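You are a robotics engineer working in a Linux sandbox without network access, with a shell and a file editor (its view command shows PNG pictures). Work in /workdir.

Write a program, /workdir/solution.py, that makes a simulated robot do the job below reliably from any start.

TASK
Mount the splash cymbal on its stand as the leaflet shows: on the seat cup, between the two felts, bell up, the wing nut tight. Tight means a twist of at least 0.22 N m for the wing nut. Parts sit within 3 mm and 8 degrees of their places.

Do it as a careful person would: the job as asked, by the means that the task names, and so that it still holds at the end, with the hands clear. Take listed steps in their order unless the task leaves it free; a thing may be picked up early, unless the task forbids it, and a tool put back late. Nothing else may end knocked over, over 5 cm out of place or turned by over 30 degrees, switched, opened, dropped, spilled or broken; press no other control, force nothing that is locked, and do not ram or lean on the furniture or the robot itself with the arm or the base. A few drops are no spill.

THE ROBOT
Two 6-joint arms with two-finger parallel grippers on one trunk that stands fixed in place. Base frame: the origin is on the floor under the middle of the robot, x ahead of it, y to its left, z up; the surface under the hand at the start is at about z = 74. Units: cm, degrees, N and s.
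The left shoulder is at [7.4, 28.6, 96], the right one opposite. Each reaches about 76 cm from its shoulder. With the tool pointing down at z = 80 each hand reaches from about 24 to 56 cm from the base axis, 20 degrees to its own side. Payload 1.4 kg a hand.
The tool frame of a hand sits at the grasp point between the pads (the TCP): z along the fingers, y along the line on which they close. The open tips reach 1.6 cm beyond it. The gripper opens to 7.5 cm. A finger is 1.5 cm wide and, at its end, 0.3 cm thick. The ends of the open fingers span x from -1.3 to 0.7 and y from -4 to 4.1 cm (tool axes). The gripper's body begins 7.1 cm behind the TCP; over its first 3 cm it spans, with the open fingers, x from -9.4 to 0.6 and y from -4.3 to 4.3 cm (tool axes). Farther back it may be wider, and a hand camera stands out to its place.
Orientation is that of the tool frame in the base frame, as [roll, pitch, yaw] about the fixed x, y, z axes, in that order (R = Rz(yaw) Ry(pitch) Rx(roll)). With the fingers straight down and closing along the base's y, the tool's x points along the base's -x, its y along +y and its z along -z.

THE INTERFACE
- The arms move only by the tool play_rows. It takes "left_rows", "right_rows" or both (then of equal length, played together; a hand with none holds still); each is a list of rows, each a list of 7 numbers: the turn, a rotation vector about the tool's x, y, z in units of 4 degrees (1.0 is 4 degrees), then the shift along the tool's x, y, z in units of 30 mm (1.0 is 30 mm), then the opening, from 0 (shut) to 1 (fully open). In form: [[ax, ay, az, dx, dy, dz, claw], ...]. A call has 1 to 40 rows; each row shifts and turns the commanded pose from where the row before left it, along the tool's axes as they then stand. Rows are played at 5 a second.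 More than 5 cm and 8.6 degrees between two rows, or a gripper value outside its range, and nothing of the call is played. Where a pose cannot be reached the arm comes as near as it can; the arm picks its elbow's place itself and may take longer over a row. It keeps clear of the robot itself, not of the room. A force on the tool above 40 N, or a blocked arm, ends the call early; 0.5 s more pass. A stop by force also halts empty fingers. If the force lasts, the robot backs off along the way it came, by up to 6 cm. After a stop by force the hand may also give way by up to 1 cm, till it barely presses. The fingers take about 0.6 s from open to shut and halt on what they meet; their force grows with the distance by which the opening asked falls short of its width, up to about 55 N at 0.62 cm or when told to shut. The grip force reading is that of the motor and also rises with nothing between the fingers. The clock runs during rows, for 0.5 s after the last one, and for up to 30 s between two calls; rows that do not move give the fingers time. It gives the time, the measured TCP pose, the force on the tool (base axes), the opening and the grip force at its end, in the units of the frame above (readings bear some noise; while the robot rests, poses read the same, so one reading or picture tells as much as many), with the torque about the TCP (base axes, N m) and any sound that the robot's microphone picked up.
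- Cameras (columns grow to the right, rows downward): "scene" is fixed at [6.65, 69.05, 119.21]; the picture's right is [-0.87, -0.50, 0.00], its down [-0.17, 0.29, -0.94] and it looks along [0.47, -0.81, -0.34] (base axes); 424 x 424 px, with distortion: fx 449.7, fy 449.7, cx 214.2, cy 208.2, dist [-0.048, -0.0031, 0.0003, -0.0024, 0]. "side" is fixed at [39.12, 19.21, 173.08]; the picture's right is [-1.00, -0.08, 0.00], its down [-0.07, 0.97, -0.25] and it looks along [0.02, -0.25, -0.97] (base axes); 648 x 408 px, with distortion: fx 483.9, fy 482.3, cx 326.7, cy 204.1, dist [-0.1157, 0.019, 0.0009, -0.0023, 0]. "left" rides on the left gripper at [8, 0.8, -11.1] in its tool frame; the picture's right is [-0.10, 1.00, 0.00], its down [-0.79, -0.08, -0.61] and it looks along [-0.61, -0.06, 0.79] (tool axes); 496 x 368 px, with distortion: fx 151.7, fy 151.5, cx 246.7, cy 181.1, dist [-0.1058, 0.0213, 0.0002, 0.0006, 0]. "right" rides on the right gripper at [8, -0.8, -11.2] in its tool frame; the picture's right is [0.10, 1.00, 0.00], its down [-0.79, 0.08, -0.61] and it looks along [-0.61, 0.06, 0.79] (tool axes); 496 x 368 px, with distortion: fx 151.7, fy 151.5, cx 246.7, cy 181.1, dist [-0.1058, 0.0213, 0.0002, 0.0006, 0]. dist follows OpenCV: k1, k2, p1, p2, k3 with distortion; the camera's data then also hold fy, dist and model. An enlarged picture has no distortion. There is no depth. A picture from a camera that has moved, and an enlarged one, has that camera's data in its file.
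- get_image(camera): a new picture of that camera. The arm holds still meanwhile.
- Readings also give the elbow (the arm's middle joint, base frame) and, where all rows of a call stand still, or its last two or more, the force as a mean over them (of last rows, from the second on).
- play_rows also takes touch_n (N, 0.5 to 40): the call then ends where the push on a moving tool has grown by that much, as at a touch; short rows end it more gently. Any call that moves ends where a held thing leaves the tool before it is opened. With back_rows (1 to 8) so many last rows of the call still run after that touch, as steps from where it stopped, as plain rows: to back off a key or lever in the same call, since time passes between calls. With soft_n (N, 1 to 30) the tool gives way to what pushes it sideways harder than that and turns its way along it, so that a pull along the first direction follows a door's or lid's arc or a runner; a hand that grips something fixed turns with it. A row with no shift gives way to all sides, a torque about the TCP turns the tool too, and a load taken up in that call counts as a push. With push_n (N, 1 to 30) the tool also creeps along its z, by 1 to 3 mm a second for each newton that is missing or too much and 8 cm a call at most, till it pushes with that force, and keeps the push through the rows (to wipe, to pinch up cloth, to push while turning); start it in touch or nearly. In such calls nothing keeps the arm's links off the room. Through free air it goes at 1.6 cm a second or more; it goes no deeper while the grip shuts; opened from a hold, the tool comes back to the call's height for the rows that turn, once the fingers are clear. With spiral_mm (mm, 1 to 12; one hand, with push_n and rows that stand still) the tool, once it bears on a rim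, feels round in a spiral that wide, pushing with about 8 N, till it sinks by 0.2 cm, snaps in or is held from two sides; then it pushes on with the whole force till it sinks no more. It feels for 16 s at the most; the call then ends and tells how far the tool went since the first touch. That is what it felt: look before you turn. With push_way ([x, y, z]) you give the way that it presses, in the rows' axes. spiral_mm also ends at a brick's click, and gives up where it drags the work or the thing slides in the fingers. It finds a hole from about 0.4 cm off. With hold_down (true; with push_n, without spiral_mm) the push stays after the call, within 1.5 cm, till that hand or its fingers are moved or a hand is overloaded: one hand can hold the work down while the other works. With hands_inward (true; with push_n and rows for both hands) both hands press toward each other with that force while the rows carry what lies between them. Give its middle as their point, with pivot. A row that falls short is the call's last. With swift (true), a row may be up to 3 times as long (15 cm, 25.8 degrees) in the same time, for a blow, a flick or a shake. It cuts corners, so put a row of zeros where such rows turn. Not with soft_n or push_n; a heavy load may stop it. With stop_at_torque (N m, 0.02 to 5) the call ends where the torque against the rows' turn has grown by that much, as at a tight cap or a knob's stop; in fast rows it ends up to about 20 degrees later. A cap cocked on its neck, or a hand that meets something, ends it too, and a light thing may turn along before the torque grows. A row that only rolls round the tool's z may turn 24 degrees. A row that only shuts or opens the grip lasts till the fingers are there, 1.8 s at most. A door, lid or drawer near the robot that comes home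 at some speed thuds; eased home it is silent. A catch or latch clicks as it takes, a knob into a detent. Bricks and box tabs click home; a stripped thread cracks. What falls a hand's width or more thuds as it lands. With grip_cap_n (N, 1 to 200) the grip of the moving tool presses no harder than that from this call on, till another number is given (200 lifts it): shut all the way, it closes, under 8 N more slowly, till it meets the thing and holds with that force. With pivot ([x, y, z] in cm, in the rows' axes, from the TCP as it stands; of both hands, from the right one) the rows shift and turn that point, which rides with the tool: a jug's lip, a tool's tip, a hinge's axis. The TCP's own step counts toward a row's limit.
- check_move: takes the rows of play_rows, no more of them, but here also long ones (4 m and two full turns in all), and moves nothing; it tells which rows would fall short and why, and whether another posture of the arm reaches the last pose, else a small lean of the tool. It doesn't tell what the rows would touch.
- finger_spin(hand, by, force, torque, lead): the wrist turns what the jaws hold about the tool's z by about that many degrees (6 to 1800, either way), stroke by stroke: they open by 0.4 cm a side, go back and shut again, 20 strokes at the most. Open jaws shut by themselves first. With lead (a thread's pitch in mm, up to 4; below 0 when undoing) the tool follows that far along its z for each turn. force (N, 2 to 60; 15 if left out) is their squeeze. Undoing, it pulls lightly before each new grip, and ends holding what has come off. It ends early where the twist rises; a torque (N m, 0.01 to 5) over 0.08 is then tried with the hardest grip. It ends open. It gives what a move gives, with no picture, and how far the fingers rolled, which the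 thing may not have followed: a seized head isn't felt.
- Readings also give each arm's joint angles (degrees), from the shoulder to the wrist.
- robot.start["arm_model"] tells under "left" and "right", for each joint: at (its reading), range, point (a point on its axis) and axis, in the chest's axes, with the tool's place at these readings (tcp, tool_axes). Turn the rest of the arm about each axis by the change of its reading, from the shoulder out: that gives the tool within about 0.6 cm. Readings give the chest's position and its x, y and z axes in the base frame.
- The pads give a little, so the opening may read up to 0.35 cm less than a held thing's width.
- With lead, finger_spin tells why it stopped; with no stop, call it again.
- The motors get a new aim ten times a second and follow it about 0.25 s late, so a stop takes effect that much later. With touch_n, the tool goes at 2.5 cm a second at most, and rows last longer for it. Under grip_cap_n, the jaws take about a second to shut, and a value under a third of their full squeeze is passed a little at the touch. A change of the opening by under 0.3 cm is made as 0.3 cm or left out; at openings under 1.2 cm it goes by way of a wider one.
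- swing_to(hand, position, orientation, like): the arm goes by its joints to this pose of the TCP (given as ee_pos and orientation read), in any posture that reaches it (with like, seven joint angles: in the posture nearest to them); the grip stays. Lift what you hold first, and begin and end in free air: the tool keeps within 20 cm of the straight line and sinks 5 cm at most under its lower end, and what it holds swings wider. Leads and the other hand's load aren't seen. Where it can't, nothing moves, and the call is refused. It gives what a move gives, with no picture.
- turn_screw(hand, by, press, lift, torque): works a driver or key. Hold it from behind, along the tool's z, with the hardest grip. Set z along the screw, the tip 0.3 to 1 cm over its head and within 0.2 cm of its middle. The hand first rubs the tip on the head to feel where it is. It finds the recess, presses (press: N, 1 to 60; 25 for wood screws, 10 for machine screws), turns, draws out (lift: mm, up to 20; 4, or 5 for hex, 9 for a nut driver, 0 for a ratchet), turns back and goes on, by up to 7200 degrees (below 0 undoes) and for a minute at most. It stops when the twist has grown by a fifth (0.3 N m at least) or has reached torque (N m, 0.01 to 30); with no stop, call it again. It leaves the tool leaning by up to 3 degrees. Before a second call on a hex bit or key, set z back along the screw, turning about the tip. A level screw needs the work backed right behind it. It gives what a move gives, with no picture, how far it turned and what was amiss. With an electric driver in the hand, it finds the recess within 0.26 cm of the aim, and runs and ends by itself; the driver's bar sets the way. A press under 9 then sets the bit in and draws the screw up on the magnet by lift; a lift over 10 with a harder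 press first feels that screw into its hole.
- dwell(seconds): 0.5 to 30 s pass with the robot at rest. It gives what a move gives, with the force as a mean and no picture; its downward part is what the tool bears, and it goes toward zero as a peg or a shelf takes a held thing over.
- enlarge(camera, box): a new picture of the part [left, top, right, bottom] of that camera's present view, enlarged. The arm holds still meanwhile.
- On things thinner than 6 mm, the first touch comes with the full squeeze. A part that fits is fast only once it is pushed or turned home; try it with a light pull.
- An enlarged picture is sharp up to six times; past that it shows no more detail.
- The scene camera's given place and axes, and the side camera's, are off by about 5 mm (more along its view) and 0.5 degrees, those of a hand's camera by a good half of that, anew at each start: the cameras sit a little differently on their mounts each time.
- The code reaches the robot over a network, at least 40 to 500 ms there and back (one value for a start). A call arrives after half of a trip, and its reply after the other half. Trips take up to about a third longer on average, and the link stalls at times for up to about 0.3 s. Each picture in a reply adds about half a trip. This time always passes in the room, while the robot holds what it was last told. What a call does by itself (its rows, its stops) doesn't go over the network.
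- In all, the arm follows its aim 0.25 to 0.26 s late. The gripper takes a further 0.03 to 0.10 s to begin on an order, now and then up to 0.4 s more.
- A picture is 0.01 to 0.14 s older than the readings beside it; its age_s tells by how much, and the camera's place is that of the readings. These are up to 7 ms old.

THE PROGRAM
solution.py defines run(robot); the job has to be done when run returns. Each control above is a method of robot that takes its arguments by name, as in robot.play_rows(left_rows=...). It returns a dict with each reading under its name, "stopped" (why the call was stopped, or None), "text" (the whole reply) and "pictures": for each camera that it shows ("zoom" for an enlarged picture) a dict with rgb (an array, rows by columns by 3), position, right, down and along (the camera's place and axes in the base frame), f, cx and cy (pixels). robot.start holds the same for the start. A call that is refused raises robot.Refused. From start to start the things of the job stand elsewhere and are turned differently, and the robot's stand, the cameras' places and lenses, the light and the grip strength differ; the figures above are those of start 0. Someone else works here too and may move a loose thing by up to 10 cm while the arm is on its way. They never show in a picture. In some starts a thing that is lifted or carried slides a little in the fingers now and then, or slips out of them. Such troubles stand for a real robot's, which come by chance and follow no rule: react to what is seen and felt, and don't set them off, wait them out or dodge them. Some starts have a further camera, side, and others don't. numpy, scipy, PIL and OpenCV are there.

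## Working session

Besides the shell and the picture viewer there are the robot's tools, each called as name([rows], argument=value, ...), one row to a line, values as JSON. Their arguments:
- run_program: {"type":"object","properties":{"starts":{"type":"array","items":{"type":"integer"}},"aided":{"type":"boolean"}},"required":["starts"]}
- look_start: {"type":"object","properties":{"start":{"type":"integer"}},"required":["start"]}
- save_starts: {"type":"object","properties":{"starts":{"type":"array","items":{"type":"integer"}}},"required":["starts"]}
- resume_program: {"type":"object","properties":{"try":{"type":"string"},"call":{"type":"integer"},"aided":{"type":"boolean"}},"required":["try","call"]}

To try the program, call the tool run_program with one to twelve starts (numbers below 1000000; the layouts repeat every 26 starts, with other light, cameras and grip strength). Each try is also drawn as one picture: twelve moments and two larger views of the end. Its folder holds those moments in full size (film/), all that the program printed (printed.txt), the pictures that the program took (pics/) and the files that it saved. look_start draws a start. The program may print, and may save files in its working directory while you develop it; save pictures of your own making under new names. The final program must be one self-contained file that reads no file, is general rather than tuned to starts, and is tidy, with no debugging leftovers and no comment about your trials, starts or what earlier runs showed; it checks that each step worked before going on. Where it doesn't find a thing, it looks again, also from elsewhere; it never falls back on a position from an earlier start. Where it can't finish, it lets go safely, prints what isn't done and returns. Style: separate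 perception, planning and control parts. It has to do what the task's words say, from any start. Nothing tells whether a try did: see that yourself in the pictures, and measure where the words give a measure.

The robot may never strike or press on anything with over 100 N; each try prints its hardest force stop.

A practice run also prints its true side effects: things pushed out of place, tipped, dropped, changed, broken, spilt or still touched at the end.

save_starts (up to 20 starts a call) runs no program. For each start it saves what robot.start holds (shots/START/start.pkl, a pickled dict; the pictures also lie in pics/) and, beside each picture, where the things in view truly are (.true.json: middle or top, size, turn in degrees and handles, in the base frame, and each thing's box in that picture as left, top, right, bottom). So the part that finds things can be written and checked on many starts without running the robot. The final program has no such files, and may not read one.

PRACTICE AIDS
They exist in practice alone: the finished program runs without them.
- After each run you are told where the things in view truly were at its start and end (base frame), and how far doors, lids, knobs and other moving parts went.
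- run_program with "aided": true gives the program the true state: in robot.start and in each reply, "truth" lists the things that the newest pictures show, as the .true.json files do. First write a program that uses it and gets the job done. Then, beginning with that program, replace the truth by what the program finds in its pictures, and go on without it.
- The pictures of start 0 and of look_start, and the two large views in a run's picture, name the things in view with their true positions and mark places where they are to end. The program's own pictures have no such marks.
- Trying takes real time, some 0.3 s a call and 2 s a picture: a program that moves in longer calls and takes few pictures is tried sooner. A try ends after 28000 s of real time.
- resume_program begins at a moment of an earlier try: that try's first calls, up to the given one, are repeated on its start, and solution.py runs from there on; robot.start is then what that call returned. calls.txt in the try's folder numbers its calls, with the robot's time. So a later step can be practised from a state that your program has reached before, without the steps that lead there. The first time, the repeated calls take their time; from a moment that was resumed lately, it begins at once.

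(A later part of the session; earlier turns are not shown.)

```bash
cd /workdir; cat src/f_arm.py src/g_job.py
```

```text
# ======================================================================================
# Control: the arms
# ======================================================================================

class Bias:
    """Kalman filter for how the true hand pose differs from what the motors read.

    State: joint offsets, a steady pose offset, and a local one that fades as the arm moves on.
    """
    SAG = np.radians([0, 0.54, 0, 2.5, 0, 0]) / 30
    LOCAL = spread(0.13, 0.2) ** 2

    def __init__(self, chain, q):
        self.chain, self.q = chain, q
        self.x = np.zeros(18)
        joints = np.radians([0.8, 0.7, 0.5, 2.6, 1.1, 2.0])
        mix = np.eye(18)
        mix[6:9, :6] = -chain.frames(q)[2][0, :3]
        self.P = mix @ np.diag(np.r_[joints ** 2, spread(0.5, 0.4) ** 2, self.LOCAL]) @ mix.T

    def joint_offsets(self, q):
        p, R, jacobian, _ = self.chain.frames(q)
        lever = jacobian[:, 2] + np.cross(jacobian[:, 3:].transpose(0, 2, 1), -15 * R[:, None, :, 2])[..., 2]
        return self.x[:6] - self.SAG * lever

    def true_poses(self, q):
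        return [pose.moved(self.x[6:12] + self.x[12:]) for pose in self.chain.poses(q + self.joint_offsets(q))]

    def joints_for(self, poses, seed):
        offset = self.x[6:12] + self.x[12:]
        q, short = self.chain.solve([pose.moved(-offset) for pose in poses], seed)
        return q - self.joint_offsets(q), short

    def advance(self, q):
        keep = np.exp(-np.linalg.norm(q - self.q) / 0.6 - 0.02)
        fade = np.r_[np.ones(12), np.full(6, keep)]
        self.q, self.x = q, fade * self.x
        self.P = self.P * np.outer(fade, fade) + np.diag(np.r_[np.zeros(12), self.LOCAL * (1 - keep ** 2)])

    def sensitivity(self):
        return np.c_[self.chain.frames(self.q + self.x[:6])[2][0], np.eye(6), np.eye(6)]

    def sigma(self):
        H = self.sensitivity()
        return np.sqrt(np.diag(H @ self.P @ H.T))

    def observe(self, pose, covariance):
        H = self.sensitivity()
        gain = self.P @ H.T @ np.linalg.inv(H @ self.P @ H.T + covariance)
        start, self.P = self.x, self.P - gain @ H @ self.P
        for _ in range(3):
            self.x = start + gain @ (pose.minus(self.true_poses(self.q)[0]) + H @ (self.x - start))


class Friction:
    """Each joint trails its aim by centre + BAND * direction; the centre is learnt while it moves."""
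    BAND = np.radians([0.14, 0.85, 0.44, 0.35, 0.32, 0.35])

    def __init__(self):
        self.centre, self.doubt = np.zeros(6), np.full(6, 5.0)

    def lag(self, direction):
        return self.centre + self.BAND * direction

    def learn(self, lag, direction, moved):
        surprise = lag - self.lag(direction)
        sliding = (direction != 0) & ((abs(moved) > np.radians(0.08)) | (surprise * direction > 0))
        self.doubt += 5 * min(length(moved), 0.5) + 0.05
        gain = sliding * self.doubt / (self.doubt + 1)
        self.centre += gain * surprise
        self.doubt *= 1 - gain


class Arm:
    """One arm with its gripper; poses are true ones, as the pictures tell them."""
    OPENING = 7.5
    STIFFNESS = np.array([80, 80, 80, 12, 10, 10])  # of the joints, N m per radian

    def __init__(self, robot, side):
        self.robot, self.side, self.sign = robot, side, 1 if side == "left" else -1
        self.chain = Chain(robot.start, side)
        self.friction = Friction()
        self.reply = robot.start
        self.q = self.read_joints()
        self.bias = Bias(self.chain, self.q)
        self.hand = Thing([])
        self.calibrated = False
        self.mount = self.read_pose().inv() @ camera_pose(robot.start["pictures"][side])
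        self.aim, self.aim_q = self.read_pose(), self.q
        self.direction = np.zeros(6)
        self.claw = 1.0
        self.load = None
        self.update(robot.start)

    def reading(self, name):
        return self.reply[f"{self.side}_{name}"]

    @property
    def width(self):
        return self.reading("width")

    @property
    def pose(self):
        return self.hand.pose

    def read_pose(self):
        turned = Rotation.from_euler("xyz", self.reading("orientation"), degrees=True)
        return Pose(self.reading("ee_pos"), turned.as_matrix())

    def read_joints(self):
        """The joints' readings, refined by that of the pose."""
        q = np.radians(self.reading("joint angles"))[Chain.JOINTS]
        p, R, jacobian, _ = (column[0] for column in self.chain.frames(q))
        weight = np.radians(0.03) / spread(0.012, 0.04)
        J = jacobian * weight[:, None]
        return q + np.linalg.solve(J.T @ J + np.eye(6), J.T @ (weight * self.read_pose().minus(Pose(p, R))))

    def update(self, reply):
        self.reply = reply
        self.q = self.read_joints()
        self.bias.advance(self.q)
        self.hand.solids = hand_solids(self.width)
        self.place_hand(self.bias.true_poses(self.q)[0])

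    def place_hand(self, pose):
        if self.load is not None:
            self.load.pose = pose @ self.hand.pose.inv() @ self.load.pose
        self.hand.pose = pose

    def observe(self, pose, covariance):
        self.bias.observe(pose, covariance + np.diag(spread(0.005, 0.02) ** 2))
        self.place_hand(self.bias.true_poses(self.q)[0])

    def joints_for(self, poses, nearby=False):
        return self.bias.joints_for(poses, self.q if nearby else self.chain.home)

    def play(self, rows, **options):
        """Play rows; tells what cut them short, if anything did."""
        for first in range(0, len(rows), 40):
            reply = self.robot.play_rows(**{self.side + "_rows": rows[first:first + 40]}, **options)
            self.update(reply)
            if trouble := reply["stopped"] or "out of reach" in reply["text"] and "a pose was out of reach":
                self.aim, self.aim_q, self.direction = self.read_pose(), self.q, np.zeros(6)
                return trouble
        return ""

    def row_to(self, aim):
        """Rows that take the commanded pose to aim, each within the allowed step."""
        step = self.aim.inv() @ aim
        turning = turn_of(step.R)
        n = int(max(np.linalg.norm(step.p) / 4.5, np.degrees(np.linalg.norm(turning)) / 8)) + 1
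        self.aim = aim
        return [[*map(float, np.degrees(turning) / n / 4), *map(float, step.p @ turn(turning * k / n) / n / 3),
                 float(self.claw)] for k in range(n)]

    def command(self, aims):
        """Run through joint aims; a stop, a shortfall or the loss of the load is a setback."""
        trouble = self.play([row for aim in self.chain.poses(np.array([*aims, aims[-1]])) for row in self.row_to(aim)])
        part = self.load
        if part and part.known and ("left the tool" in trouble or self.width < min(part.grip.widths[0] / 2, 0.3)):
            part.known, trouble = False, f"the {part.kind.name} left the fingers"
        if trouble:
            raise Setback(trouble)

    def follow(self, path, free=True):
        """Run through joint postures, leading each joint by its friction."""
        before = last = self.q
        aims = []
        for q in path:
            moving = abs(q - last) > np.radians(0.03)
            self.direction = np.where(moving, np.sign(q - last), self.direction)
            self.aim_q = np.where(moving, q + self.friction.lag(self.direction), self.aim_q)
            last = np.where(moving, q, last)
            aims.append(np.clip(self.aim_q, self.chain.low + 0.01, self.chain.high - 0.01))
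        self.command(aims)
        if free and length(self.reading("wrist_force")) > 8 and length(self.chain.poses(last)[0].p - self.read_pose().p) > 0.8:
            self.follow(np.linspace(self.q, before, 6)[1:], free=False)
            raise Setback(f"the {self.side} hand met something")
        if free:
            self.friction.learn(self.aim_q - self.q, self.direction, self.q - before)

    @staticmethod
    def easing(steps):
        return (1 - np.cos(np.linspace(0, np.pi, int(1.5 * steps) + 3)[1:])) / 2

    def travel(self, q):
        """Go to a posture by the joints."""
        reach = length(self.chain.poses(q)[0].p - self.read_pose().p)
        steps = self.easing(max(np.degrees(abs(q - self.q).max()) / 5, reach / 2.5))
        self.follow(self.q + steps[:, None] * (q - self.q))

    def trace(self, poses, free=True):
        path, short = self.joints_for(poses, nearby=True)
        if short.max() > 0.3:
            raise Setback(f"the {self.side} arm does not reach a pose")
        self.follow(path, free)

    def move(self, pose, free=True):
        """Go to a pose along a straight line; free tells that nothing is touched on the way."""
        way = pose.minus(self.pose)
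        steps = self.easing(max(length(way[:3]) / 1.5, np.degrees(length(way[3:])) / 4))
        self.trace([self.pose.moved(s * way) for s in steps], free)

    def settle(self, pose, within, tries=4):
        """Move to a pose and take out what the friction leaves over."""
        for _ in range(tries):
            miss = pose.minus(self.pose)
            if length(miss[:3]) > within or np.degrees(length(miss[3:])) > 10 * within:
                self.move(pose)

    def press(self, poses, point, pushes):
        """Run through poses while pushing down on a point, by aiming the soft joints beyond them."""
        path = self.joints_for(poses, nearby=True)[0]
        forces = -np.outer(pushes, UP)
        wrenches = np.c_[forces, np.cross(point - np.array([pose.p for pose in poses]), forces)] / 100
        self.follow(path + np.einsum("nij,ni->nj", self.chain.frames(path)[2], wrenches) / self.STIFFNESS, False)

    def relax(self):
        """Stop pushing: aim at where the arm is."""
        aims = np.linspace(self.aim_q, self.q, 4)[1:]
        self.aim_q, self.direction = self.q, np.zeros(6)
        self.command(aims)

    def grip(self, width, force=200):
        self.claw = width / self.OPENING
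        for _ in range(3):
            if not self.play([[0, 0, 0, 0, 0, 0, float(self.claw)]] * 2, grip_cap_n=force):
                break

    def take(self, part):
        """Shut on a part; tells whether the fingers met what they should."""
        self.grip(0, part.grip.squeeze)
        if not part.grip.widths[0] < self.width < part.grip.widths[1]:
            return False
        self.load, part.pose, part.handled = part, part.gripped(self.pose), True
        if part.grip is FELT.grip:
            part.scale = np.array([1, self.width / (2 * FELT.radius), 1])
        return True

    def unload(self):
        part, self.load = self.load, None
        part.scale = np.ones(3)
        return part


# ======================================================================================
# Control: the job
# ======================================================================================

class Job:
    ATTEMPTS = 9
    TIGHT = 0.4  # N m beyond the joints' friction, well over the 0.22 N m asked for
    LIGHT, FIRM = 3.0, 14.0  # N on the nut; the firm push keeps the loose stand from turning along
    SURVEYS = [(30, 18, 99, -10, 18), (34, 22, 103, -15, 28), (26, 24, 101, -20, 12)]  # left hand; azimuth, lean

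    def __init__(self, robot):
        self.arms = [Arm(robot, "right"), Arm(robot, "left")]
        self.scene = Scene(self.arms)
        self.planner = Planner(self.scene)
        self.surveyed = self.tight = False
        self.twists = []  # readings while the nut runs free
        self.strained = 0  # degrees turned against nearly the full twist

    def do(self):
        self.persevere(self.survey)
        for part in self.scene.parts[:-1]:
            self.persevere(self.mount, part)
        self.persevere(self.fasten, self.scene.parts[-1])

    def leave(self):
        self.persevere(self.withdraw)

    def persevere(self, step, *arguments):
        for attempt in range(1, self.ATTEMPTS + 1):
            try:
                self.let_go()
                return step(*arguments)
            except Setback as setback:
                print(f"Setback: {setback}.")
                if attempt == self.ATTEMPTS:
                    raise

    def withdraw(self):
        for arm in self.inner_first() if self.surveyed else ():
            self.go(arm, self.planner.rest(arm))

    def undone(self):
        steps = [f"the {part.kind.name} is not mounted" for part in self.scene.parts if not part.mounted]
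        return steps + ["the wing nut is not tight"] * (not self.tight)

    # Getting about and finding things

    def go(self, arm, pose):
        for q in self.planner.route(arm, pose):
            arm.travel(q)

    def inner_first(self):
        return sorted(self.arms, key=lambda arm: arm.sign * (arm.pose.p - self.scene.board.pose.p)[1])

    def make_way(self, arm, place):
        """Send the other arm to its post, or to rest if this one is to work on its side."""
        other = self.scene.other(arm)
        self.go(other, self.planner.rest(other) if self.planner.across(arm, place) else self.planner.post(other))

    def survey(self):
        scene = self.scene
        for x, y, z, azimuth, lean in self.SURVEYS:
            for arm in self.inner_first():
                arm.travel(arm.joints_for([Pose([x, y * arm.sign, z], leaning(azimuth * arm.sign, lean))])[0][0])
            views = {arm: wide_view(arm) for arm in self.arms}
            for arm, view in views.items():
                if not arm.calibrated:
                    calibrate_camera(arm, view)
            if all(arm.calibrated for arm in self.arms) and scene.find_board(list(views.values())):
                break
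        else:
            raise Setback("the board was not found")
        self.surveyed = True
        for part in sorted([scene.stand, *scene.parts], key=lambda part: "brass dark red edge".index(part.kind.look)):
            for arm in self.arms[::-1] if part.kind is CYMBAL else self.arms:
                if scene.find(part, arm, views[arm]):
                    break
        felts = [part for part in scene.parts if part.kind is FELT]
        if all(felt.known for felt in felts):
            nearer_first = sorted((felt.pose for felt in felts), key=lambda pose: length(pose.p - scene.stand.pose.p))
            for felt, pose in zip(felts, nearer_first):
                felt.pose = pose
                scene.note(felt)

    def seek(self, part):
        """Look from one place after another for a part that is not known; on the rod first."""
        scene = self.scene
        if part.handled and not part.known:
            for arm in self.inner_first():
                self.go(arm, self.planner.post(arm))
            scene.find_on_rod(part, self.arms)
            self.check_stand()
            for arm in self.arms:
                if not part.known:
                    scene.find(part, arm, scene.look(arm))
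        for arm, pose in () if part.known else self.planner.viewpoints(part):
            self.go(arm, pose)
            if scene.find(part, arm, scene.look(arm)):
                break
        if not part.known:
            raise Setback(f"the {part.kind.name} was not found")

    def check_stand(self):
        if not self.scene.stand.known:
            raise Setback("the stand is not where it was")

    # Taking and putting down

    def fetch(self, arm, part, pose):
        """Take a part with a planned grip, and lift it."""
        kind, offset = part.kind, part.pose.inv() @ pose
        self.make_way(arm, part.hold)
        arm.grip(part.grip.opening)
        for up in (7, 0) if kind is CYMBAL else (0,):  # from close by, the cymbal hides most of the board
            self.go(arm, way_in(kind, pose)[0].shifted(up * UP))
            wide = self.scene.look(arm)
        self.check_stand()
        if not self.scene.confirm(part, arm, wide):
            self.scene.find(part, arm, wide)
            raise Setback(f"the {kind.name} is not where it was")
        pose = part.pose @ offset
        for waypoint in way_in(kind, pose)[1:]:
            arm.settle(waypoint, 0.15)
        if not arm.take(part):
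            self.back_off(arm, part)
            raise Setback(f"the grip missed the {kind.name}")
        arm.move(arm.pose.shifted(4 * UP))

    def back_off(self, arm, part):
        """Open the fingers and take them off the part."""
        if arm.load:
            arm.unload()
        arm.grip(part.grip.opening)
        for waypoint in way_out(part.kind, arm.pose):
            arm.move(waypoint)

    def put_down(self, arm):
        """Stand the held part where it came from."""
        part = arm.load
        pose, = cheapest(self.planner.setting_down(arm, part, arm.pose, part.pose),
                         f"the {part.kind.name} cannot be put down")
        self.make_way(arm, self.planner.free_spot(part))
        self.go(arm, pose.shifted(4 * UP))
        self.scene.look(arm)
        arm.settle(pose.shifted(UP), 0.15)
        arm.move(pose.shifted(-0.15 * UP), free=False)
        part.origin = part.middle
        self.back_off(arm, part)
        arm.move(arm.pose.shifted(4 * UP))
        self.scene.find(part, arm, self.scene.look(arm))

    def let_go(self):
        """Free both hands after a setback."""
        for arm in self.arms:
            part = arm.load
            if part and (part.mounted or not part.known):
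                arm.relax()
                self.back_off(arm, part)
            elif part:
                lift = self.scene.on_rod(ROD_TOP + 1.5)[2] - part.hole[2]
                if lift > 0 and length((part.hole - self.scene.stand.pose.p)[:2]) < 2:
                    arm.move(arm.pose.shifted(lift * UP), free=False)
                self.put_down(arm)

    # Putting a part on the rod

    def mount(self, part):
        """Put a part on the rod; one that lies awkwardly is first stood up in the open."""
        for _ in range(4):
            self.seek(self.scene.stand)
            self.seek(part)
            if part.mounted:
                return
            arm, pose = self.planner.taking(part)
            self.fetch(arm, part, pose)
            if part.grip is part.kind.grip:
                self.thread(arm, part)
                self.back_off(arm, part)
                return self.check_seat(part, self.arms)
            self.put_down(arm)
        raise Setback(f"the {part.kind.name} does not stay upright")

    def holding(self, arm, height):
        """The pose that holds the load with its hole at a height over the rod's top."""
        return offering(arm.load.kind, arm.pose, arm.load.pose, self.scene.on_rod(ROD_TOP + height))

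    def measure(self, arm):
        """Where the hole of the load is, from the rod's top."""
        part = arm.load
        seen = self.scene.gauge(part, self.arms) >= GLIMPSED
        self.check_stand()
        if not seen:
            raise Setback(f"the {part.kind.name} is not seen in the fingers")
        return part.hole - self.scene.on_rod(ROD_TOP)

    def thread(self, arm, part):
        """Bring the held part over the rod and down on it."""
        other = self.scene.other(arm)
        self.go(arm, self.planner.threading(arm, part.kind, arm.pose, part.pose)[0])
        self.go(other, self.planner.post(other))
        self.measure(arm)
        for _ in range(6):
            self.go(arm, self.planner.threading(arm, part.kind, arm.pose, part.pose)[0])
            if self.centre(arm) and self.lower(arm) and (part.kind is not NUT or self.engage(arm)):
                part.mounted = True
                return
            arm.move(self.holding(arm, 1.5), free=False)
        raise Setback(f"the {part.kind.name} does not go on the rod")

    def centre(self, arm):
        """Bring the load's hole just over the rod, coming from above; tells whether it got there."""
        for tolerance in 0.15, 0.15, 0.18, 0.22:
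            arm.settle(self.holding(arm, 1.2), 0.08)
            arm.move(self.holding(arm, 0.5))
            if length(self.measure(arm)[:2]) < tolerance and arm.load.pose.tilt() < 3 + arm.load.kind.dip:
                return True
        return False

    def lower(self, arm):
        """Let the load down the rod in steps; tells whether it got all the way."""
        part, depth = arm.load, arm.load.kind.depth
        for height in np.linspace(0.1, -depth, int(depth / 0.7) + 2):
            arm.move(self.holding(arm, height), free=False)
            if part.hole[2] > self.scene.on_rod(ROD_TOP + height + 0.8)[2]:
                return False
        miss = self.measure(arm)
        return length(miss[:2]) < 0.3 and miss[2] < 0.7 - depth

    def check_seat(self, part, arms):
        self.scene.find_on_rod(part, arms)
        self.check_stand()
        if not part.mounted:
            raise Setback(f"the {part.kind.name} is not on its seat")

    # Screwing the nut on

    def fasten(self, nut):
        self.mount(nut)
        arm, lean, low, high = self.planner.strokes(nut)
        other = self.scene.other(arm)
        self.go(other, self.planner.rest(other))
        arm.grip(arm.OPENING)
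        self.go(arm, astride(nut, low + 45, lean).shifted(2.5 * UP))
        self.check_seat(nut, [arm])
        arm.move(astride(nut, low + 45, lean))
        for _ in range(40):
            if self.stroke(arm, nut, lean, low, high):
                break
        else:
            raise Setback("the wing nut does not get tight")
        self.back_off(arm, nut)
        self.check_seat(nut, [arm])
        if nut.pose.p[2] > self.scene.on_rod(nut.seat + 0.3)[2]:
            raise Setback("the wing nut sticks before it meets the felt")
        self.tight = True

    def engage(self, arm):
        """Turn the held nut onto the thread; tells whether it then resists a light pull."""
        middle, half = self.planner.swivel(arm, [arm.pose, *way_out(NUT, arm.pose)], arm.load.pose.p)
        self.screw(arm, min(half - middle, 110))
        height = arm.pose.p[2]
        arm.move(arm.pose.shifted(0.9 * UP), free=False)
        caught = arm.pose.p[2] - height < 0.5
        arm.relax()
        return caught

    def stroke(self, arm, nut, lean, low, high):
        """Swing back, grip the nut by its hub or its wing tips and turn it on; tells whether it is tight."""
        now = bearing(arm.pose.R[:, 2])
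        start = high - (high - bearing(nut.pose.R[:, 0])) % 90
        arm.trace([astride(nut, now + s * (start - now), lean) for s in arm.easing(abs(start - now) / 8)])
        self.check_seat(nut, [arm])
        start += wrapped(bearing(nut.pose.R[:, 0]) - start, 90)
        arm.settle(astride(nut, min(start, high + 3), lean), 0.15, 2)
        arm.grip(0)
        tight = False
        if min(abs(arm.width - 2 * half) for half in (HUB_RADIUS, NUT.radius)) < 0.4:
            arm.load = nut
            tight = self.screw(arm, start - low)
            arm.unload()
        arm.grip(arm.OPENING)
        return tight

    def screw(self, arm, angle):
        """Turn the held nut clockwise by an angle at the most; tells whether it has got tight."""
        nut = arm.load
        start, point = arm.pose, nut.hold
        idle = np.median(self.twists + [0.05] * 3)
        near = nut.pose.p[2] < self.scene.on_rod(nut.seat + 0.3)[2]
        turned = push = twist = 0
        while turned < angle and twist < self.TIGHT and self.strained < 30:
            step = min(np.clip((self.TIGHT - twist) / 0.025, 5, 15), angle - turned) if push else 0
            pushes = np.linspace(push, self.FIRM if near or twist > 0.12 else max(push, self.LIGHT), 4)[1:]
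            angles = np.linspace(turned, turned + step, 4)[1:]
            arm.press([start.turned(yawed(-a), point) for a in angles], point, pushes)
            turned, push, twist = turned + step, pushes[-1], arm.reading("torque")[2] - idle
            if step and not near:
                self.twists.append(twist + idle)
            self.strained += step * (near and twist > 0.75 * self.TIGHT)
        arm.relax()
        return twist >= self.TIGHT or self.strained >= 30


def run(robot):
    job = Job(robot)
    for step in job.do, job.leave:
        try:
            step()
        except (Setback, robot.Refused) as trouble:
            print(f"Stopped: {trouble}.")
    print("Not done: " + ", ".join(job.undone()) + "." if job.undone() else "The cymbal is mounted.")
```

```bash
cd /workdir; cat src/c_fitting.py src/d_scene.py
```

```text
# ======================================================================================
# Perception: fitting outlines to pictures
# ======================================================================================

RANDOM = np.random.default_rng(0)
LOOKS = {  # how the log colour steps on the way out of a body
    "grey": np.array([0.5, 0.5, -1]),
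    "brass": np.array([-0.5, -0.5, 1]),
    "dark": np.ones(3) / 3,
    "red": np.array([-1.0, 1, 0]),
}


def log_colour(rgb):
    return np.log(rgb + np.float32(14))


def camera_pose(picture):
    axes = np.array([picture["right"], picture["down"], picture["along"]], float).T
    return Pose(picture["position"], turn(turn_of(axes)))


class View:
    """A picture from a camera that is mounted on a thing."""

    def __init__(self, picture, carrier, mount):
        self.rgb = np.asarray(picture["rgb"], np.float32)
        self.carrier, self.mount = carrier, mount
        self.f = np.array([picture["f"], picture.get("fy", picture["f"])])
        self.centre = np.array([picture["cx"], picture["cy"]])
        self.dist = np.array(picture.get("dist", np.zeros(5)), float)
        self.size = np.array(self.rgb.shape[1::-1])

    @property
    def pose(self):
        return self.carrier.pose @ self.mount

    def project(self, x):
        q = self.pose.into(x)
        u, v = (q[..., i] / np.maximum(q[..., 2], 1e-3) for i in (0, 1))
        k1, k2, p1, p2, k3 = self.dist
        r2 = np.minimum(u * u + v * v, 25)
        gain = 1 + r2 * (k1 + r2 * (k2 + r2 * k3))
        bent = [u * gain + 2 * p1 * u * v + p2 * (r2 + 2 * u * u), v * gain + p1 * (r2 + 2 * v * v) + 2 * p2 * u * v]
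        return np.stack(bent, -1) * self.f + self.centre

    def shows(self, x, cover):
        """Which of the points are in the picture and not behind one of the covering things."""
        uv = self.project(x)
        seen = ((uv > 2) & (uv < self.size - 3)).all(-1)
        for thing in cover:
            seen[seen] = ~thing.hides(self.pose.p, x[seen])
        return seen

    def sample(self, uv):
        uv = uv.astype(np.float32)
        return cv2.remap(self.rgb, uv[..., 0], uv[..., 1], cv2.INTER_LINEAR, borderMode=cv2.BORDER_REPLICATE)


class Trace:
    """The visible contour of one thing in one view, with the picture's edges across it."""

    def __init__(self, view, thing, cover=()):
        self.view, self.thing = view, thing
        eye = view.pose.p
        spacing = 3.5 * max(length(thing.pose.p - eye), 8) / view.f[0]
        pieces = [piece for solid in thing.solids for piece in solid.contour(thing.local(eye), spacing)]
        x, tangent, outward = (np.vstack([piece[i] for piece in pieces]) for i in range(3))
        x, tangent, outward = thing.pose.out(x * thing.scale), tangent @ thing.pose.R.T, outward @ thing.pose.R.T
        keep = view.shows(x + 0.02 * unit(outward), [thing, *cover])
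        self.x, self.uv = x[keep], view.project(x[keep])
        self.looks = np.concatenate([np.full(len(piece[0]), piece[3]) for piece in pieces])[keep]
        slope = np.stack([(view.project(self.x + 1e-3 * e) - self.uv) / 1e-3 for e in np.eye(3)], -1)
        self.along = unit(np.einsum("nij,nj->ni", slope, tangent[keep]))
        self.across = self.along[:, ::-1] * [1, -1]
        self.across[np.einsum("ni,nij,nj->n", self.across, slope, outward[keep]) < 0] *= -1
        self.slope = np.einsum("ni,nij->nj", self.across, slope)
        self.good = np.zeros(len(self.x), bool)

    def jacobian(self, body):
        """Pixels across the contour for each shift and turn of a body."""
        sign = (body is self.thing) - (body is self.view.carrier)
        return sign * np.c_[self.slope, np.cross(self.x - body.pose.p, self.slope)]

    def colours(self, offsets):
        """Colours at offsets across the contour, smoothed along it."""
        uv = self.uv[:, None] + offsets[..., None] * self.across[:, None]
        span = np.clip(self.view.f[0] / 220, 1.2, 3.6)
        return np.mean([self.view.sample(uv + k * self.along[:, None]) for k in np.linspace(-span, span, 5)], axis=0)

    def tint(self):
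        """How much redder than green, and greener than blue, the thing is just inside its contour."""
        return -np.diff(np.median(log_colour(self.colours(np.array([-3.0])))[:, 0], axis=0))

    def response(self, reach):
        """Edge strength at the offsets -reach..reach, in half pixels."""
        c = log_colour(self.colours(np.arange(-2 * reach - 3, 2 * reach + 4) / 2))
        step = (c[:, 6:] + c[:, 5:-1] + c[:, 4:-2] - c[:, 2:-4] - c[:, 1:-5] - c[:, :-6]) / 3
        strength = np.sqrt((step ** 2).mean(2))
        for look, weights in LOOKS.items():
            strength[self.looks == look] = np.maximum(step[self.looks == look] @ weights, 0)
        return strength

    def edges(self, reach):
        """The offset of the likeliest edge at each point, and how far it can be trusted."""
        strength = self.response(reach + 2)
        offsets = np.arange(strength.shape[1]) / 2 - reach - 2
        strength *= (strength >= maximum_filter1d(strength, 5, axis=1)) & (abs(offsets) <= reach)
        best = (np.sqrt(strength) * np.exp(-(offsets / reach) ** 2)).argmax(1)
        offset, peak = offsets[best], strength[np.arange(len(best)), best]
        for _ in range(2):
            light = self.colours(offset[:, None] + np.linspace(-2, 2, 9)) ** 2.2
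            jump = light[:, -1] - light[:, 0]
            share = np.einsum("nsc,nc->n", light - light[:, :1], jump) / ((jump ** 2).sum(1) + 1e-6)
            offset = offset + np.clip(2 - (share - 0.5) / 2, -0.6, 0.6)
        return offset, np.clip((peak - 0.02) / 0.12, 0, 1)


def search(body, sigma, traces, count=600):
    """Move a body to where its contours lie best on edges, within about 2.5 sigma; gives a score."""
    traces = [trace for trace in traces if len(trace.x)]
    if not traces:
        return 0.0
    J = np.vstack([trace.jacobian(body) for trace in traces]) * sigma
    reach = int(np.clip(2.5 * np.percentile(length(J), 90), 4, 70))
    strength = np.vstack([trace.response(reach) for trace in traces])
    strength = strength / (strength + 0.15)
    strength = np.pad(strength - 0.7 * gaussian_filter1d(strength, 16, axis=1), ((0, 0), (1, 1)))
    pool, scale = np.zeros((1, 6)), 1.1
    for width in np.geomspace(max(reach / 7, 1), 0.7, 7):
        soft = gaussian_filter1d(maximum_filter1d(strength, int(2 * width) * 2 + 1, axis=1), width, axis=1)
        soft[:, [0, -1]] = 0
        first = len(pool) == 1
        scatter = np.linalg.inv(np.eye(6) / scale ** 2 + (0 if first else J.T @ J / len(J) / (2 * width) ** 2))
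        parents = pool[RANDOM.integers(len(pool), size=3 * count if first else count)]
        pool = np.vstack([pool, parents + RANDOM.normal(size=parents.shape) @ np.linalg.cholesky(scatter).T])
        columns = np.clip(np.rint(2 * (pool @ J.T + reach)).astype(int) + 1, 0, soft.shape[1] - 1)
        score = soft[np.arange(len(J)), columns].mean(1) - 0.003 * (pool ** 2).sum(1)
        pool, scale = pool[np.argsort(-score)[:30]], scale * 0.7
    body.pose = body.pose.moved(pool[0] * sigma)
    return score.max()


def refine(priors, make_traces, reaches=(5, 3, 2)):
    """Robust least squares over the poses of several bodies, given as {body: (pose, sigma)}."""
    stiffness = np.concatenate([sigma for _, sigma in priors.values()]) ** -2.0
    for reach in reaches:
        traces = [trace for trace in make_traces() if len(trace.x)]
        if not traces:
            return [], np.diag(1 / stiffness)
        J = np.vstack([np.hstack([trace.jacobian(body) for body in priors]) for trace in traces])
        offset, trust = (np.concatenate(column) for column in zip(*[trace.edges(reach) for trace in traces]))
        strain = np.concatenate([body.pose.minus(pose) for body, (pose, _) in priors.items()])
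        step = np.zeros(len(strain))
        for width in np.geomspace(reach, max(reach / 3, 0.8), 6):
            weight = trust / (1 + ((offset - J @ step) / width) ** 2) ** 2
            information = J.T @ (weight[:, None] * J) + np.diag(stiffness)
            step = np.linalg.solve(information, J.T @ (weight * offset) - stiffness * strain)
        for body, change in zip(priors, step.reshape(-1, 6)):
            body.pose = body.pose.moved(change)
    good = (abs(offset - J @ step) < 1.2) & (trust > 0.25)
    for trace, share in zip(traces, np.split(good, np.cumsum([len(trace.x) for trace in traces]))):
        trace.good = share
    return traces, np.linalg.inv(information)


def agreement(traces, thing=None):
    """The share of an outline that lies on edges; a short outline counts for less."""
    good = [trace.good for trace in traces if thing in (None, trace.thing)]
    return sum(g.sum() for g in good) / max(sum(len(g) for g in good), 40)


# ======================================================================================
# Perception: the scene
# ======================================================================================

GLIMPSED, SEEN, SURE = 0.35, 0.5, 0.65  # levels of agreement between an outline and the picture


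def wide_view(arm):
    return View(arm.robot.get_image(camera=arm.side)["pictures"][arm.side], arm.hand, arm.mount)


def enlarged_view(arm, wide, middle, half_width):
    half = wide.size * np.clip(half_width / wide.size[0], 1 / 12, 1 / 2)
    middle = np.clip(middle, half, wide.size - half)
    box = [float(v) for v in (*(middle - half), *(middle + half))]
    return View(arm.robot.enlarge(camera=arm.side, box=box)["pictures"]["zoom"], arm.hand, arm.mount)


def close_view(arm, wide, point, radius):
    """An enlarged picture of a ball round a point."""
    rim = wide.project(point + circle(radius, 0, 4) @ wide.pose.R.T)
    middle = wide.project(point)
    return enlarged_view(arm, wide, middle, (abs(rim - middle).max(0) * wide.size[0] / wide.size).max())


def calibrate_camera(arm, wide):
    """Find where the hand's camera truly sits, from the outline of the open fingers."""
    view = enlarged_view(arm, wide, wide.project(arm.pose.out([-1, 0, 0])), wide.size[0] / 8)
    camera, fingers = Thing([], arm.mount), Thing(finger_wires(arm.OPENING))
    view.carrier, view.mount = camera, Pose()
    sigma = spread(0.25, 0.3)
    search(camera, sigma, [Trace(view, fingers)])
    traces, _ = refine({camera: (arm.mount, sigma)}, lambda: [Trace(view, fingers)], (6, 3, 2))
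    if agreement(traces) >= SEEN:
        arm.mount = wide.mount = camera.pose
        arm.calibrated = True


def plan_view(view, xs, ys, z, cover):
    """A picture laid out on a level plane: the cells' places, their colours, which are seen."""
    cells = np.stack(np.meshgrid(xs, ys, [z], indexing="ij"), -1)[:, :, 0]
    return cells, view.sample(view.project(cells)), view.shows(cells, cover)


def blobs(image, size):
    """High where an image has a round bright patch, low along lines."""
    a, b, c = (-gaussian_filter(image, size, order) * size ** 2 for order in ((2, 0), (1, 1), (0, 2)))
    return (a + c) / 2 - np.hypot((a - c) / 2, b)


def board_in(view):
    """Roughly where a view puts the grey board."""
    cells, colours, seen = plan_view(view, np.arange(15, 80), np.arange(-60, 61), BOARD_Z, [view.carrier])
    grey = -log_colour(colours) @ LOOKS["grey"]
    grey = np.clip(grey - np.median(grey[seen]) - 0.15, -0.15, 0.15) * seen
    offsets = np.stack(np.mgrid[-32:33, -32:33], -1)
    fits = []
    for yaw in range(-90, 90, 4):
        beyond = (abs(offsets @ yawed(yaw)[:2, :2]) - BOARD_HALF).max(-1)
        template = (beyond < 4) * np.where(beyond < 0, 1.0, -1.0)
        score = cv2.filter2D(grey, -1, template, borderType=cv2.BORDER_CONSTANT)
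        fits.append((score.max(), yaw, score.argmax()))
    _, yaw, cell = max(fits)
    return Pose(cells.reshape(-1, 3)[cell], yawed(yaw))


def turned_round(kind, tilt, roll):
    """Axes with a tilt and a roll, at azimuths all round."""
    R = Rotation.from_euler("XZ", [tilt, roll], degrees=True).as_matrix()
    count = 9 if kind is NUT and tilt % 180 == 0 else int(17.5 * np.sin(np.radians(tilt))) + 1
    return [yawed(yaw) @ R for yaw in np.linspace(0, 360 if tilt % 180 else 180, count, endpoint=False)]


def resting_axes(kind):
    return [turned_round(kind, tilt, roll) for tilt, roll in kind.rests]


def leaning_axes(kind):
    tilts, rolls = range(20, 100 if kind is FELT else 180, 20), range(0, 180, 30 if kind is NUT else 180)
    return [[R for tilt, roll in product(tilts, rolls) for R in turned_round(kind, tilt, roll)]]


def along_sight(eye, x, z):
    """Where the lines of sight through some points meet a level."""
    return eye + (x - eye) * (z - eye[2]) / (x[..., 2:] - eye[2])


class Scene:
    """What is known of the things; the board is the reference for every other pose."""

    def __init__(self, arms):
        self.arms = arms
        self.board, self.stand = Thing(BOARD), Part(STAND)
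        self.parts = [Part(kind, seat) for kind, seat in STACK]
        self.cymbal, self.peg = self.parts[2], Thing(PEG)

    def bodies(self):
        return [part for part in (self.stand, *self.parts) if part.known]

    def obstacles(self, apart):
        """Points on all things but one."""
        return np.vstack([thing.points() for thing in (self.peg, *self.bodies()) if thing is not apart])

    def cover(self, thing):
        return [other for other in self.bodies() + [arm.hand for arm in self.arms] if other is not thing]

    def other(self, arm):
        return self.arms[arm is self.arms[0]]

    def landmarks(self):
        return [self.board, self.stand] if self.stand.known else [self.board]

    def on_rod(self, height):
        return self.stand.pose.p + height * UP

    def beyond_board(self, x):
        return (abs(self.board.pose.into(x)[..., :2]) - BOARD_HALF).max(-1)

    def ground(self, x):
        """The height of what lies below some points: table, board, the stand's foot or the mounted cymbal."""
        level = BOARD_Z - BOARD_THICKNESS * (self.beyond_board(x) > 0.4)
        for part, (radii, heights), there in ((self.stand, FOOT_TOP, self.stand.known),
                                              (self.cymbal, CYMBAL_TOP, self.cymbal.mounted)):
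            r, z = length((x - part.pose.p)[..., :2]), part.pose.p[2]
            level = np.where(there & (r < radii[-1]) & (x[..., 2] > z), z + np.interp(r, radii, heights), level)
        return level

    def traces(self, views, things):
        return [Trace(view, thing, self.cover(thing)) for view in views for thing in things]

    def find_board(self, views):
        """Place the board, and both hands against it, from a wide view of each hand."""
        priors = {arm.hand: (arm.pose, arm.bias.sigma()) for arm in self.arms}
        apparent = [board_in(view) for view in views]
        self.board.pose = apparent[0]
        for view, pose in zip(views, apparent):
            view.carrier.pose = self.board.pose @ pose.inv() @ view.carrier.pose
            for sigma in spread(1.5, 2.0), spread(0.7, 1.0), spread(0.3, 0.4):
                search(view.carrier, sigma, self.traces([view], [self.board]))
        priors[self.board] = (self.board.pose, spread([8, 8, 0], [0, 0, 20]))
        traces, covariance = refine(priors, lambda: self.traces(views, [self.board]), (5, 5, 3, 3, 2))
        found = all(agreement([t for t in traces if t.view is view]) >= SEEN for view in views)
        for arm in self.arms:
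            seen, arm.hand.pose = arm.pose, priors[arm.hand][0]
            if found:
                arm.observe(seen, np.diag(spread(0.1, 0.15) ** 2))
        return found

    def look(self, arm):
        """A wide picture, with the hand's pose corrected by the board and the stand."""
        wide = wide_view(arm)
        guess, stand, doubt = arm.pose, self.stand.pose, np.hypot(arm.bias.sigma(), spread(0.1, 0.15))
        for sigma in doubt, 2.5 * doubt:
            search(arm.hand, sigma, self.traces([wide], self.landmarks()))
            priors = {arm.hand: (guess, 2 * sigma), self.stand: (stand, spread([0.08, 0.08, 0], 0))}
            traces, covariance = refine(priors, lambda: self.traces([wide], self.landmarks()))
            seen, arm.hand.pose = arm.pose, guess
            if agreement(traces, self.board) >= SEEN:
                break
            self.stand.pose = stand
        else:
            return wide
        arm.observe(seen, covariance[:6, :6])
        in_sight = sum(len(trace.x) for trace in traces if trace.thing is self.stand) > 40
        if in_sight and agreement(traces, self.stand) < SEEN / 2:
            self.stand.known = False
        self.restack()
        return wide

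    def restack(self):
        for part in self.parts:
            if part.mounted:
                part.pose = Pose(self.on_rod(part.pose.p[2] - BOARD_Z), part.pose.R)

    def locate(self, part, views, sigma):
        """Refine a part's pose; gives the share of its outline that the pictures bear out."""
        guess = part.pose
        search(part, sigma, self.traces(views, [part]))
        search(part, sigma / 3, self.traces(views, [part]), 200)
        traces, _ = refine({part: (guess, 2 * sigma)}, lambda: self.traces(views, [part]))
        return agreement(traces) * any(length(trace.tint() - part.kind.tint) < 0.38 for trace in traces)

    def best_of(self, part, views, groups, sigma):
        """Put a part at the best of some guesses, the first group being the likeliest; gives its agreement."""
        fine = []
        for poses in groups:
            rough = []
            for part.pose in poses:
                rough.append((search(part, sigma, self.traces(views, [part]), 100 + 600 // len(poses)), part.pose))
            handicap = 0.05 if fine else 0
            for _, part.pose in sorted(rough, key=lambda fit: -fit[0])[:min(2 + len(poses) // 25, 8)]:
                fine.append((self.locate(part, views, sigma / 2) - handicap, part.pose))
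        score, part.pose = max(fine, key=lambda fit: fit[0])
        return score

    def spots(self, part, view, floor):
        """Places over a floor where something of the part's colour and size stands out, each with a score."""
        kind, eye, cell = part.kind, view.pose.p, part.kind.radius / 7
        x, y, _ = self.board.pose.p
        xs, ys = np.arange(x - 26, x + LEAFLET_GAP, cell), np.arange(y - 44, y + 44, cell)
        cells, colours, seen = plan_view(view, xs, ys, floor + (5.5 if kind is CYMBAL else 1.7), self.cover(part))
        behind, tones = along_sight(eye, cells, floor), log_colour(colours)
        seen &= view.shows(behind, [other for other in self.parts if other.known and not other.mounted])
        seen &= self.ground(cells) > floor - 1
        beyond = self.beyond_board(behind)
        on_board = beyond < 0
        if not seen.any():
            return []
        if kind.look in LOOKS:
            board, table = (np.median(tones[seen & region if (seen & region).any() else seen], axis=0)
                            for region in (on_board, ~on_board))
            cue = (np.where(on_board[..., None], board, table) - tones) @ LOOKS[kind.look]
        else:
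            cue = 2 * length(tones - gaussian_filter(tones, (2, 2, 0)))
            seen &= (beyond < -0.3) | (beyond > 1.5)
        score = blobs(np.maximum(cue, 0) * binary_erosion(seen, iterations=3), 4.5) * np.where(on_board, 1, 0.7)
        peaks = (score == maximum_filter(score, 13)) & (score > 0.025)
        return list(zip(score[peaks], cells[peaks]))

    def likely_spots(self, part, view):
        floors = [BOARD_Z] + [self.cymbal.pose.p[2]] * int(self.cymbal.mounted)
        ranked = sorted((spot for floor in floors for spot in self.spots(part, view, floor)), key=lambda spot: -spot[0])
        spots = [spot for _, spot in ranked[:4]]
        if part.origin is not None and view.shows(part.origin[None], self.cover(part))[0]:
            spots.insert(1, along_sight(view.pose.p, part.origin, part.origin[2] + 0.7))
        return spots

    def lying_at(self, part, R, eye, spot, raised=0.0):
        """The pose with given axes in which a part is seen at a spot and touches the ground."""
        if part.kind is STAND:
            return Pose(along_sight(eye, spot, BOARD_Z + 0.8) - 0.8 * UP)
        places = along_sight(eye, spot, spot[2] + np.arange(2.5, -6, -0.07)[:, None]) - R[:, 2] * min(
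            part.kind.height / 2, 1.0)
        points = places[:, None] + Thing(part.solids, Pose(R=R)).points()
        return Pose(places[((points[..., 2] - self.ground(points)).min(1) < raised + 0.04).argmax()], R)

    def exposure(self, part, view):
        """The share of a part's outline that no other thing hides."""
        return len(Trace(view, part, self.cover(part)).x) / max(len(Trace(view, part).x), 1)

    def find(self, part, arm, wide):
        """Look for a part in a wide view and check the likely spots in enlarged ones.

        The poses in which it rests on level ground are tried first, then those in which it may lean on something.
        """
        kind, eye = part.kind, wide.pose.p
        slack = 0.2 + 0.15 * kind.radius
        part.known, best = False, (0, part.pose)
        spots, views = self.likely_spots(part, wide), {}
        rounds = [(resting_axes(kind), 0, spread([slack, slack, 0.03], [1, 1, 7]), SEEN)]
        if kind is CYMBAL:
            rounds.insert(0, ([[np.eye(3)]], PEG_HEIGHT, *rounds[0][2:]))
        if kind is not STAND and self.stand.known:
            rounds.append((leaning_axes(kind), 0, spread(slack, 8), SURE))
        for (groups, raised, sigma, enough), (i, spot) in product(rounds, enumerate(spots)):
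            if i not in views:
                views[i] = close_view(arm, wide, spot, 1.5 * kind.radius + 1.5)
            poses = [[self.lying_at(part, R, eye, spot, raised) for R in group] for group in groups]
            lead = self.best_of(part, [views[i]], poses, sigma) * min(self.exposure(part, views[i]) / 0.7, 1) - enough
            if lead > best[0]:
                best = lead, part.pose
            if lead > 0.15:
                break
        part.known, part.pose = best[0] > 0, best[1]
        if part.known:
            self.note(part)
        return part.known

    def note(self, part):
        """Draw what follows from where a part was found."""
        part.origin = part.middle
        if part.kind is CYMBAL and not part.handled and part.pose.p[2] > BOARD_Z + PEG_HEIGHT - 1:
            self.peg.pose = Pose([*part.pose.p[:2], BOARD_Z])
        if part.kind is STAND:
            part.pose = Pose([*part.pose.p[:2], BOARD_Z])
            self.restack()

    def find_on_rod(self, part, arms):
        """Look for a part that was let go on the rod, and note whether it lies on its seat."""
        R = yawed(bearing(part.pose.R[:, 0]))
        if part.kind is NUT:
            place = self.on_rod(np.clip(part.pose.p[2] - BOARD_Z, part.seat, ROD_TOP))
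            groups = [[Pose(place, yawed(yaw) @ R) for yaw in yaws] for yaws in ([0], range(20, 180, 20))]
        else:
            heights = np.arange(part.seat, ROD_TOP - part.kind.hole, 0.4)
            groups = [[Pose(self.on_rod(height), R) for height in some] for some in (heights[:1], heights[1:])]
        part.pose, part.mounted = groups[0][0], False
        part.known = self.gauge(part, arms, groups) >= SEEN
        miss = part.pose.p - self.on_rod(ROD_TOP if part.kind is NUT else part.seat)
        leeway = 2 if part.kind is NUT else 1  # a nut on its thread must never be lifted
        part.mounted = part.known and max(length(miss[:2]) / 0.6, miss[2] / 0.3, part.pose.tilt() / 8) < leeway

    def confirm(self, part, arm, wide):
        """Check from close by that a part is still where it was, and refine its pose."""
        view = close_view(arm, wide, part.middle, part.kind.radius + 2)
        level = part.pose.tilt() < 4 and abs(part.pose.p[2] - BOARD_Z) < 0.3
        sigma = spread([0.3, 0.3, 0.03], [1, 1, 5]) if level else spread(0.3, [2, 2, 5])
        part.known = self.locate(part, [view], sigma) >= SEEN
        return part.known

    def gauge(self, part, arms, groups=None):
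        """Measure a part against the rod with the cameras of some hands; gives its agreement."""
        wides = [self.look(arm) for arm in arms]
        top = self.on_rod(ROD_TOP - 1)
        balls = [(part.middle, 9), (top, 2.5)] if part.kind is CYMBAL else [((part.middle + top) / 2, 3.4)]
        closes = [close_view(arm, wide, *ball) for arm, wide in zip(arms, wides) for ball in balls]
        priors = {arm.hand: (arm.pose, spread(0.15, 0.25)) for arm in arms}
        priors[self.stand] = (self.stand.pose, spread([0.05, 0.05, 0], 0))
        groups = groups or [[part.pose]]
        for arm in arms:
            own = [view for view in closes if view.carrier is arm.hand]
            search(arm.hand, spread(0.06, 0.05), self.traces(own, [self.stand]))
        fits = []
        for sigma in spread(0.12, 2), spread(0.35, 6), spread(0.6, 12):
            fits.append((self.best_of(part, closes, groups, sigma) - 0.05 * len(fits), part.pose))
            if fits[-1][0] >= SEEN:
                break
        _, part.pose = max(fits, key=lambda fit: fit[0])
        priors[part] = (part.pose, spread(0.2, 3))
        traces, covariance = refine(
            priors, lambda: self.traces(wides, self.landmarks()) + self.traces(closes, [self.stand, part]))
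        if agreement(traces, part) < GLIMPSED:
            part.pose = groups[0][0]
        gap = self.stand.pose.p - part.pose.p
        for i, arm in enumerate(arms):
            arm.observe(arm.pose, covariance[6 * i:6 * i + 6, 6 * i:6 * i + 6])
        self.stand.pose = Pose([*(part.pose.p + gap)[:2], BOARD_Z])
        self.restack()
        return agreement(traces, part)
```

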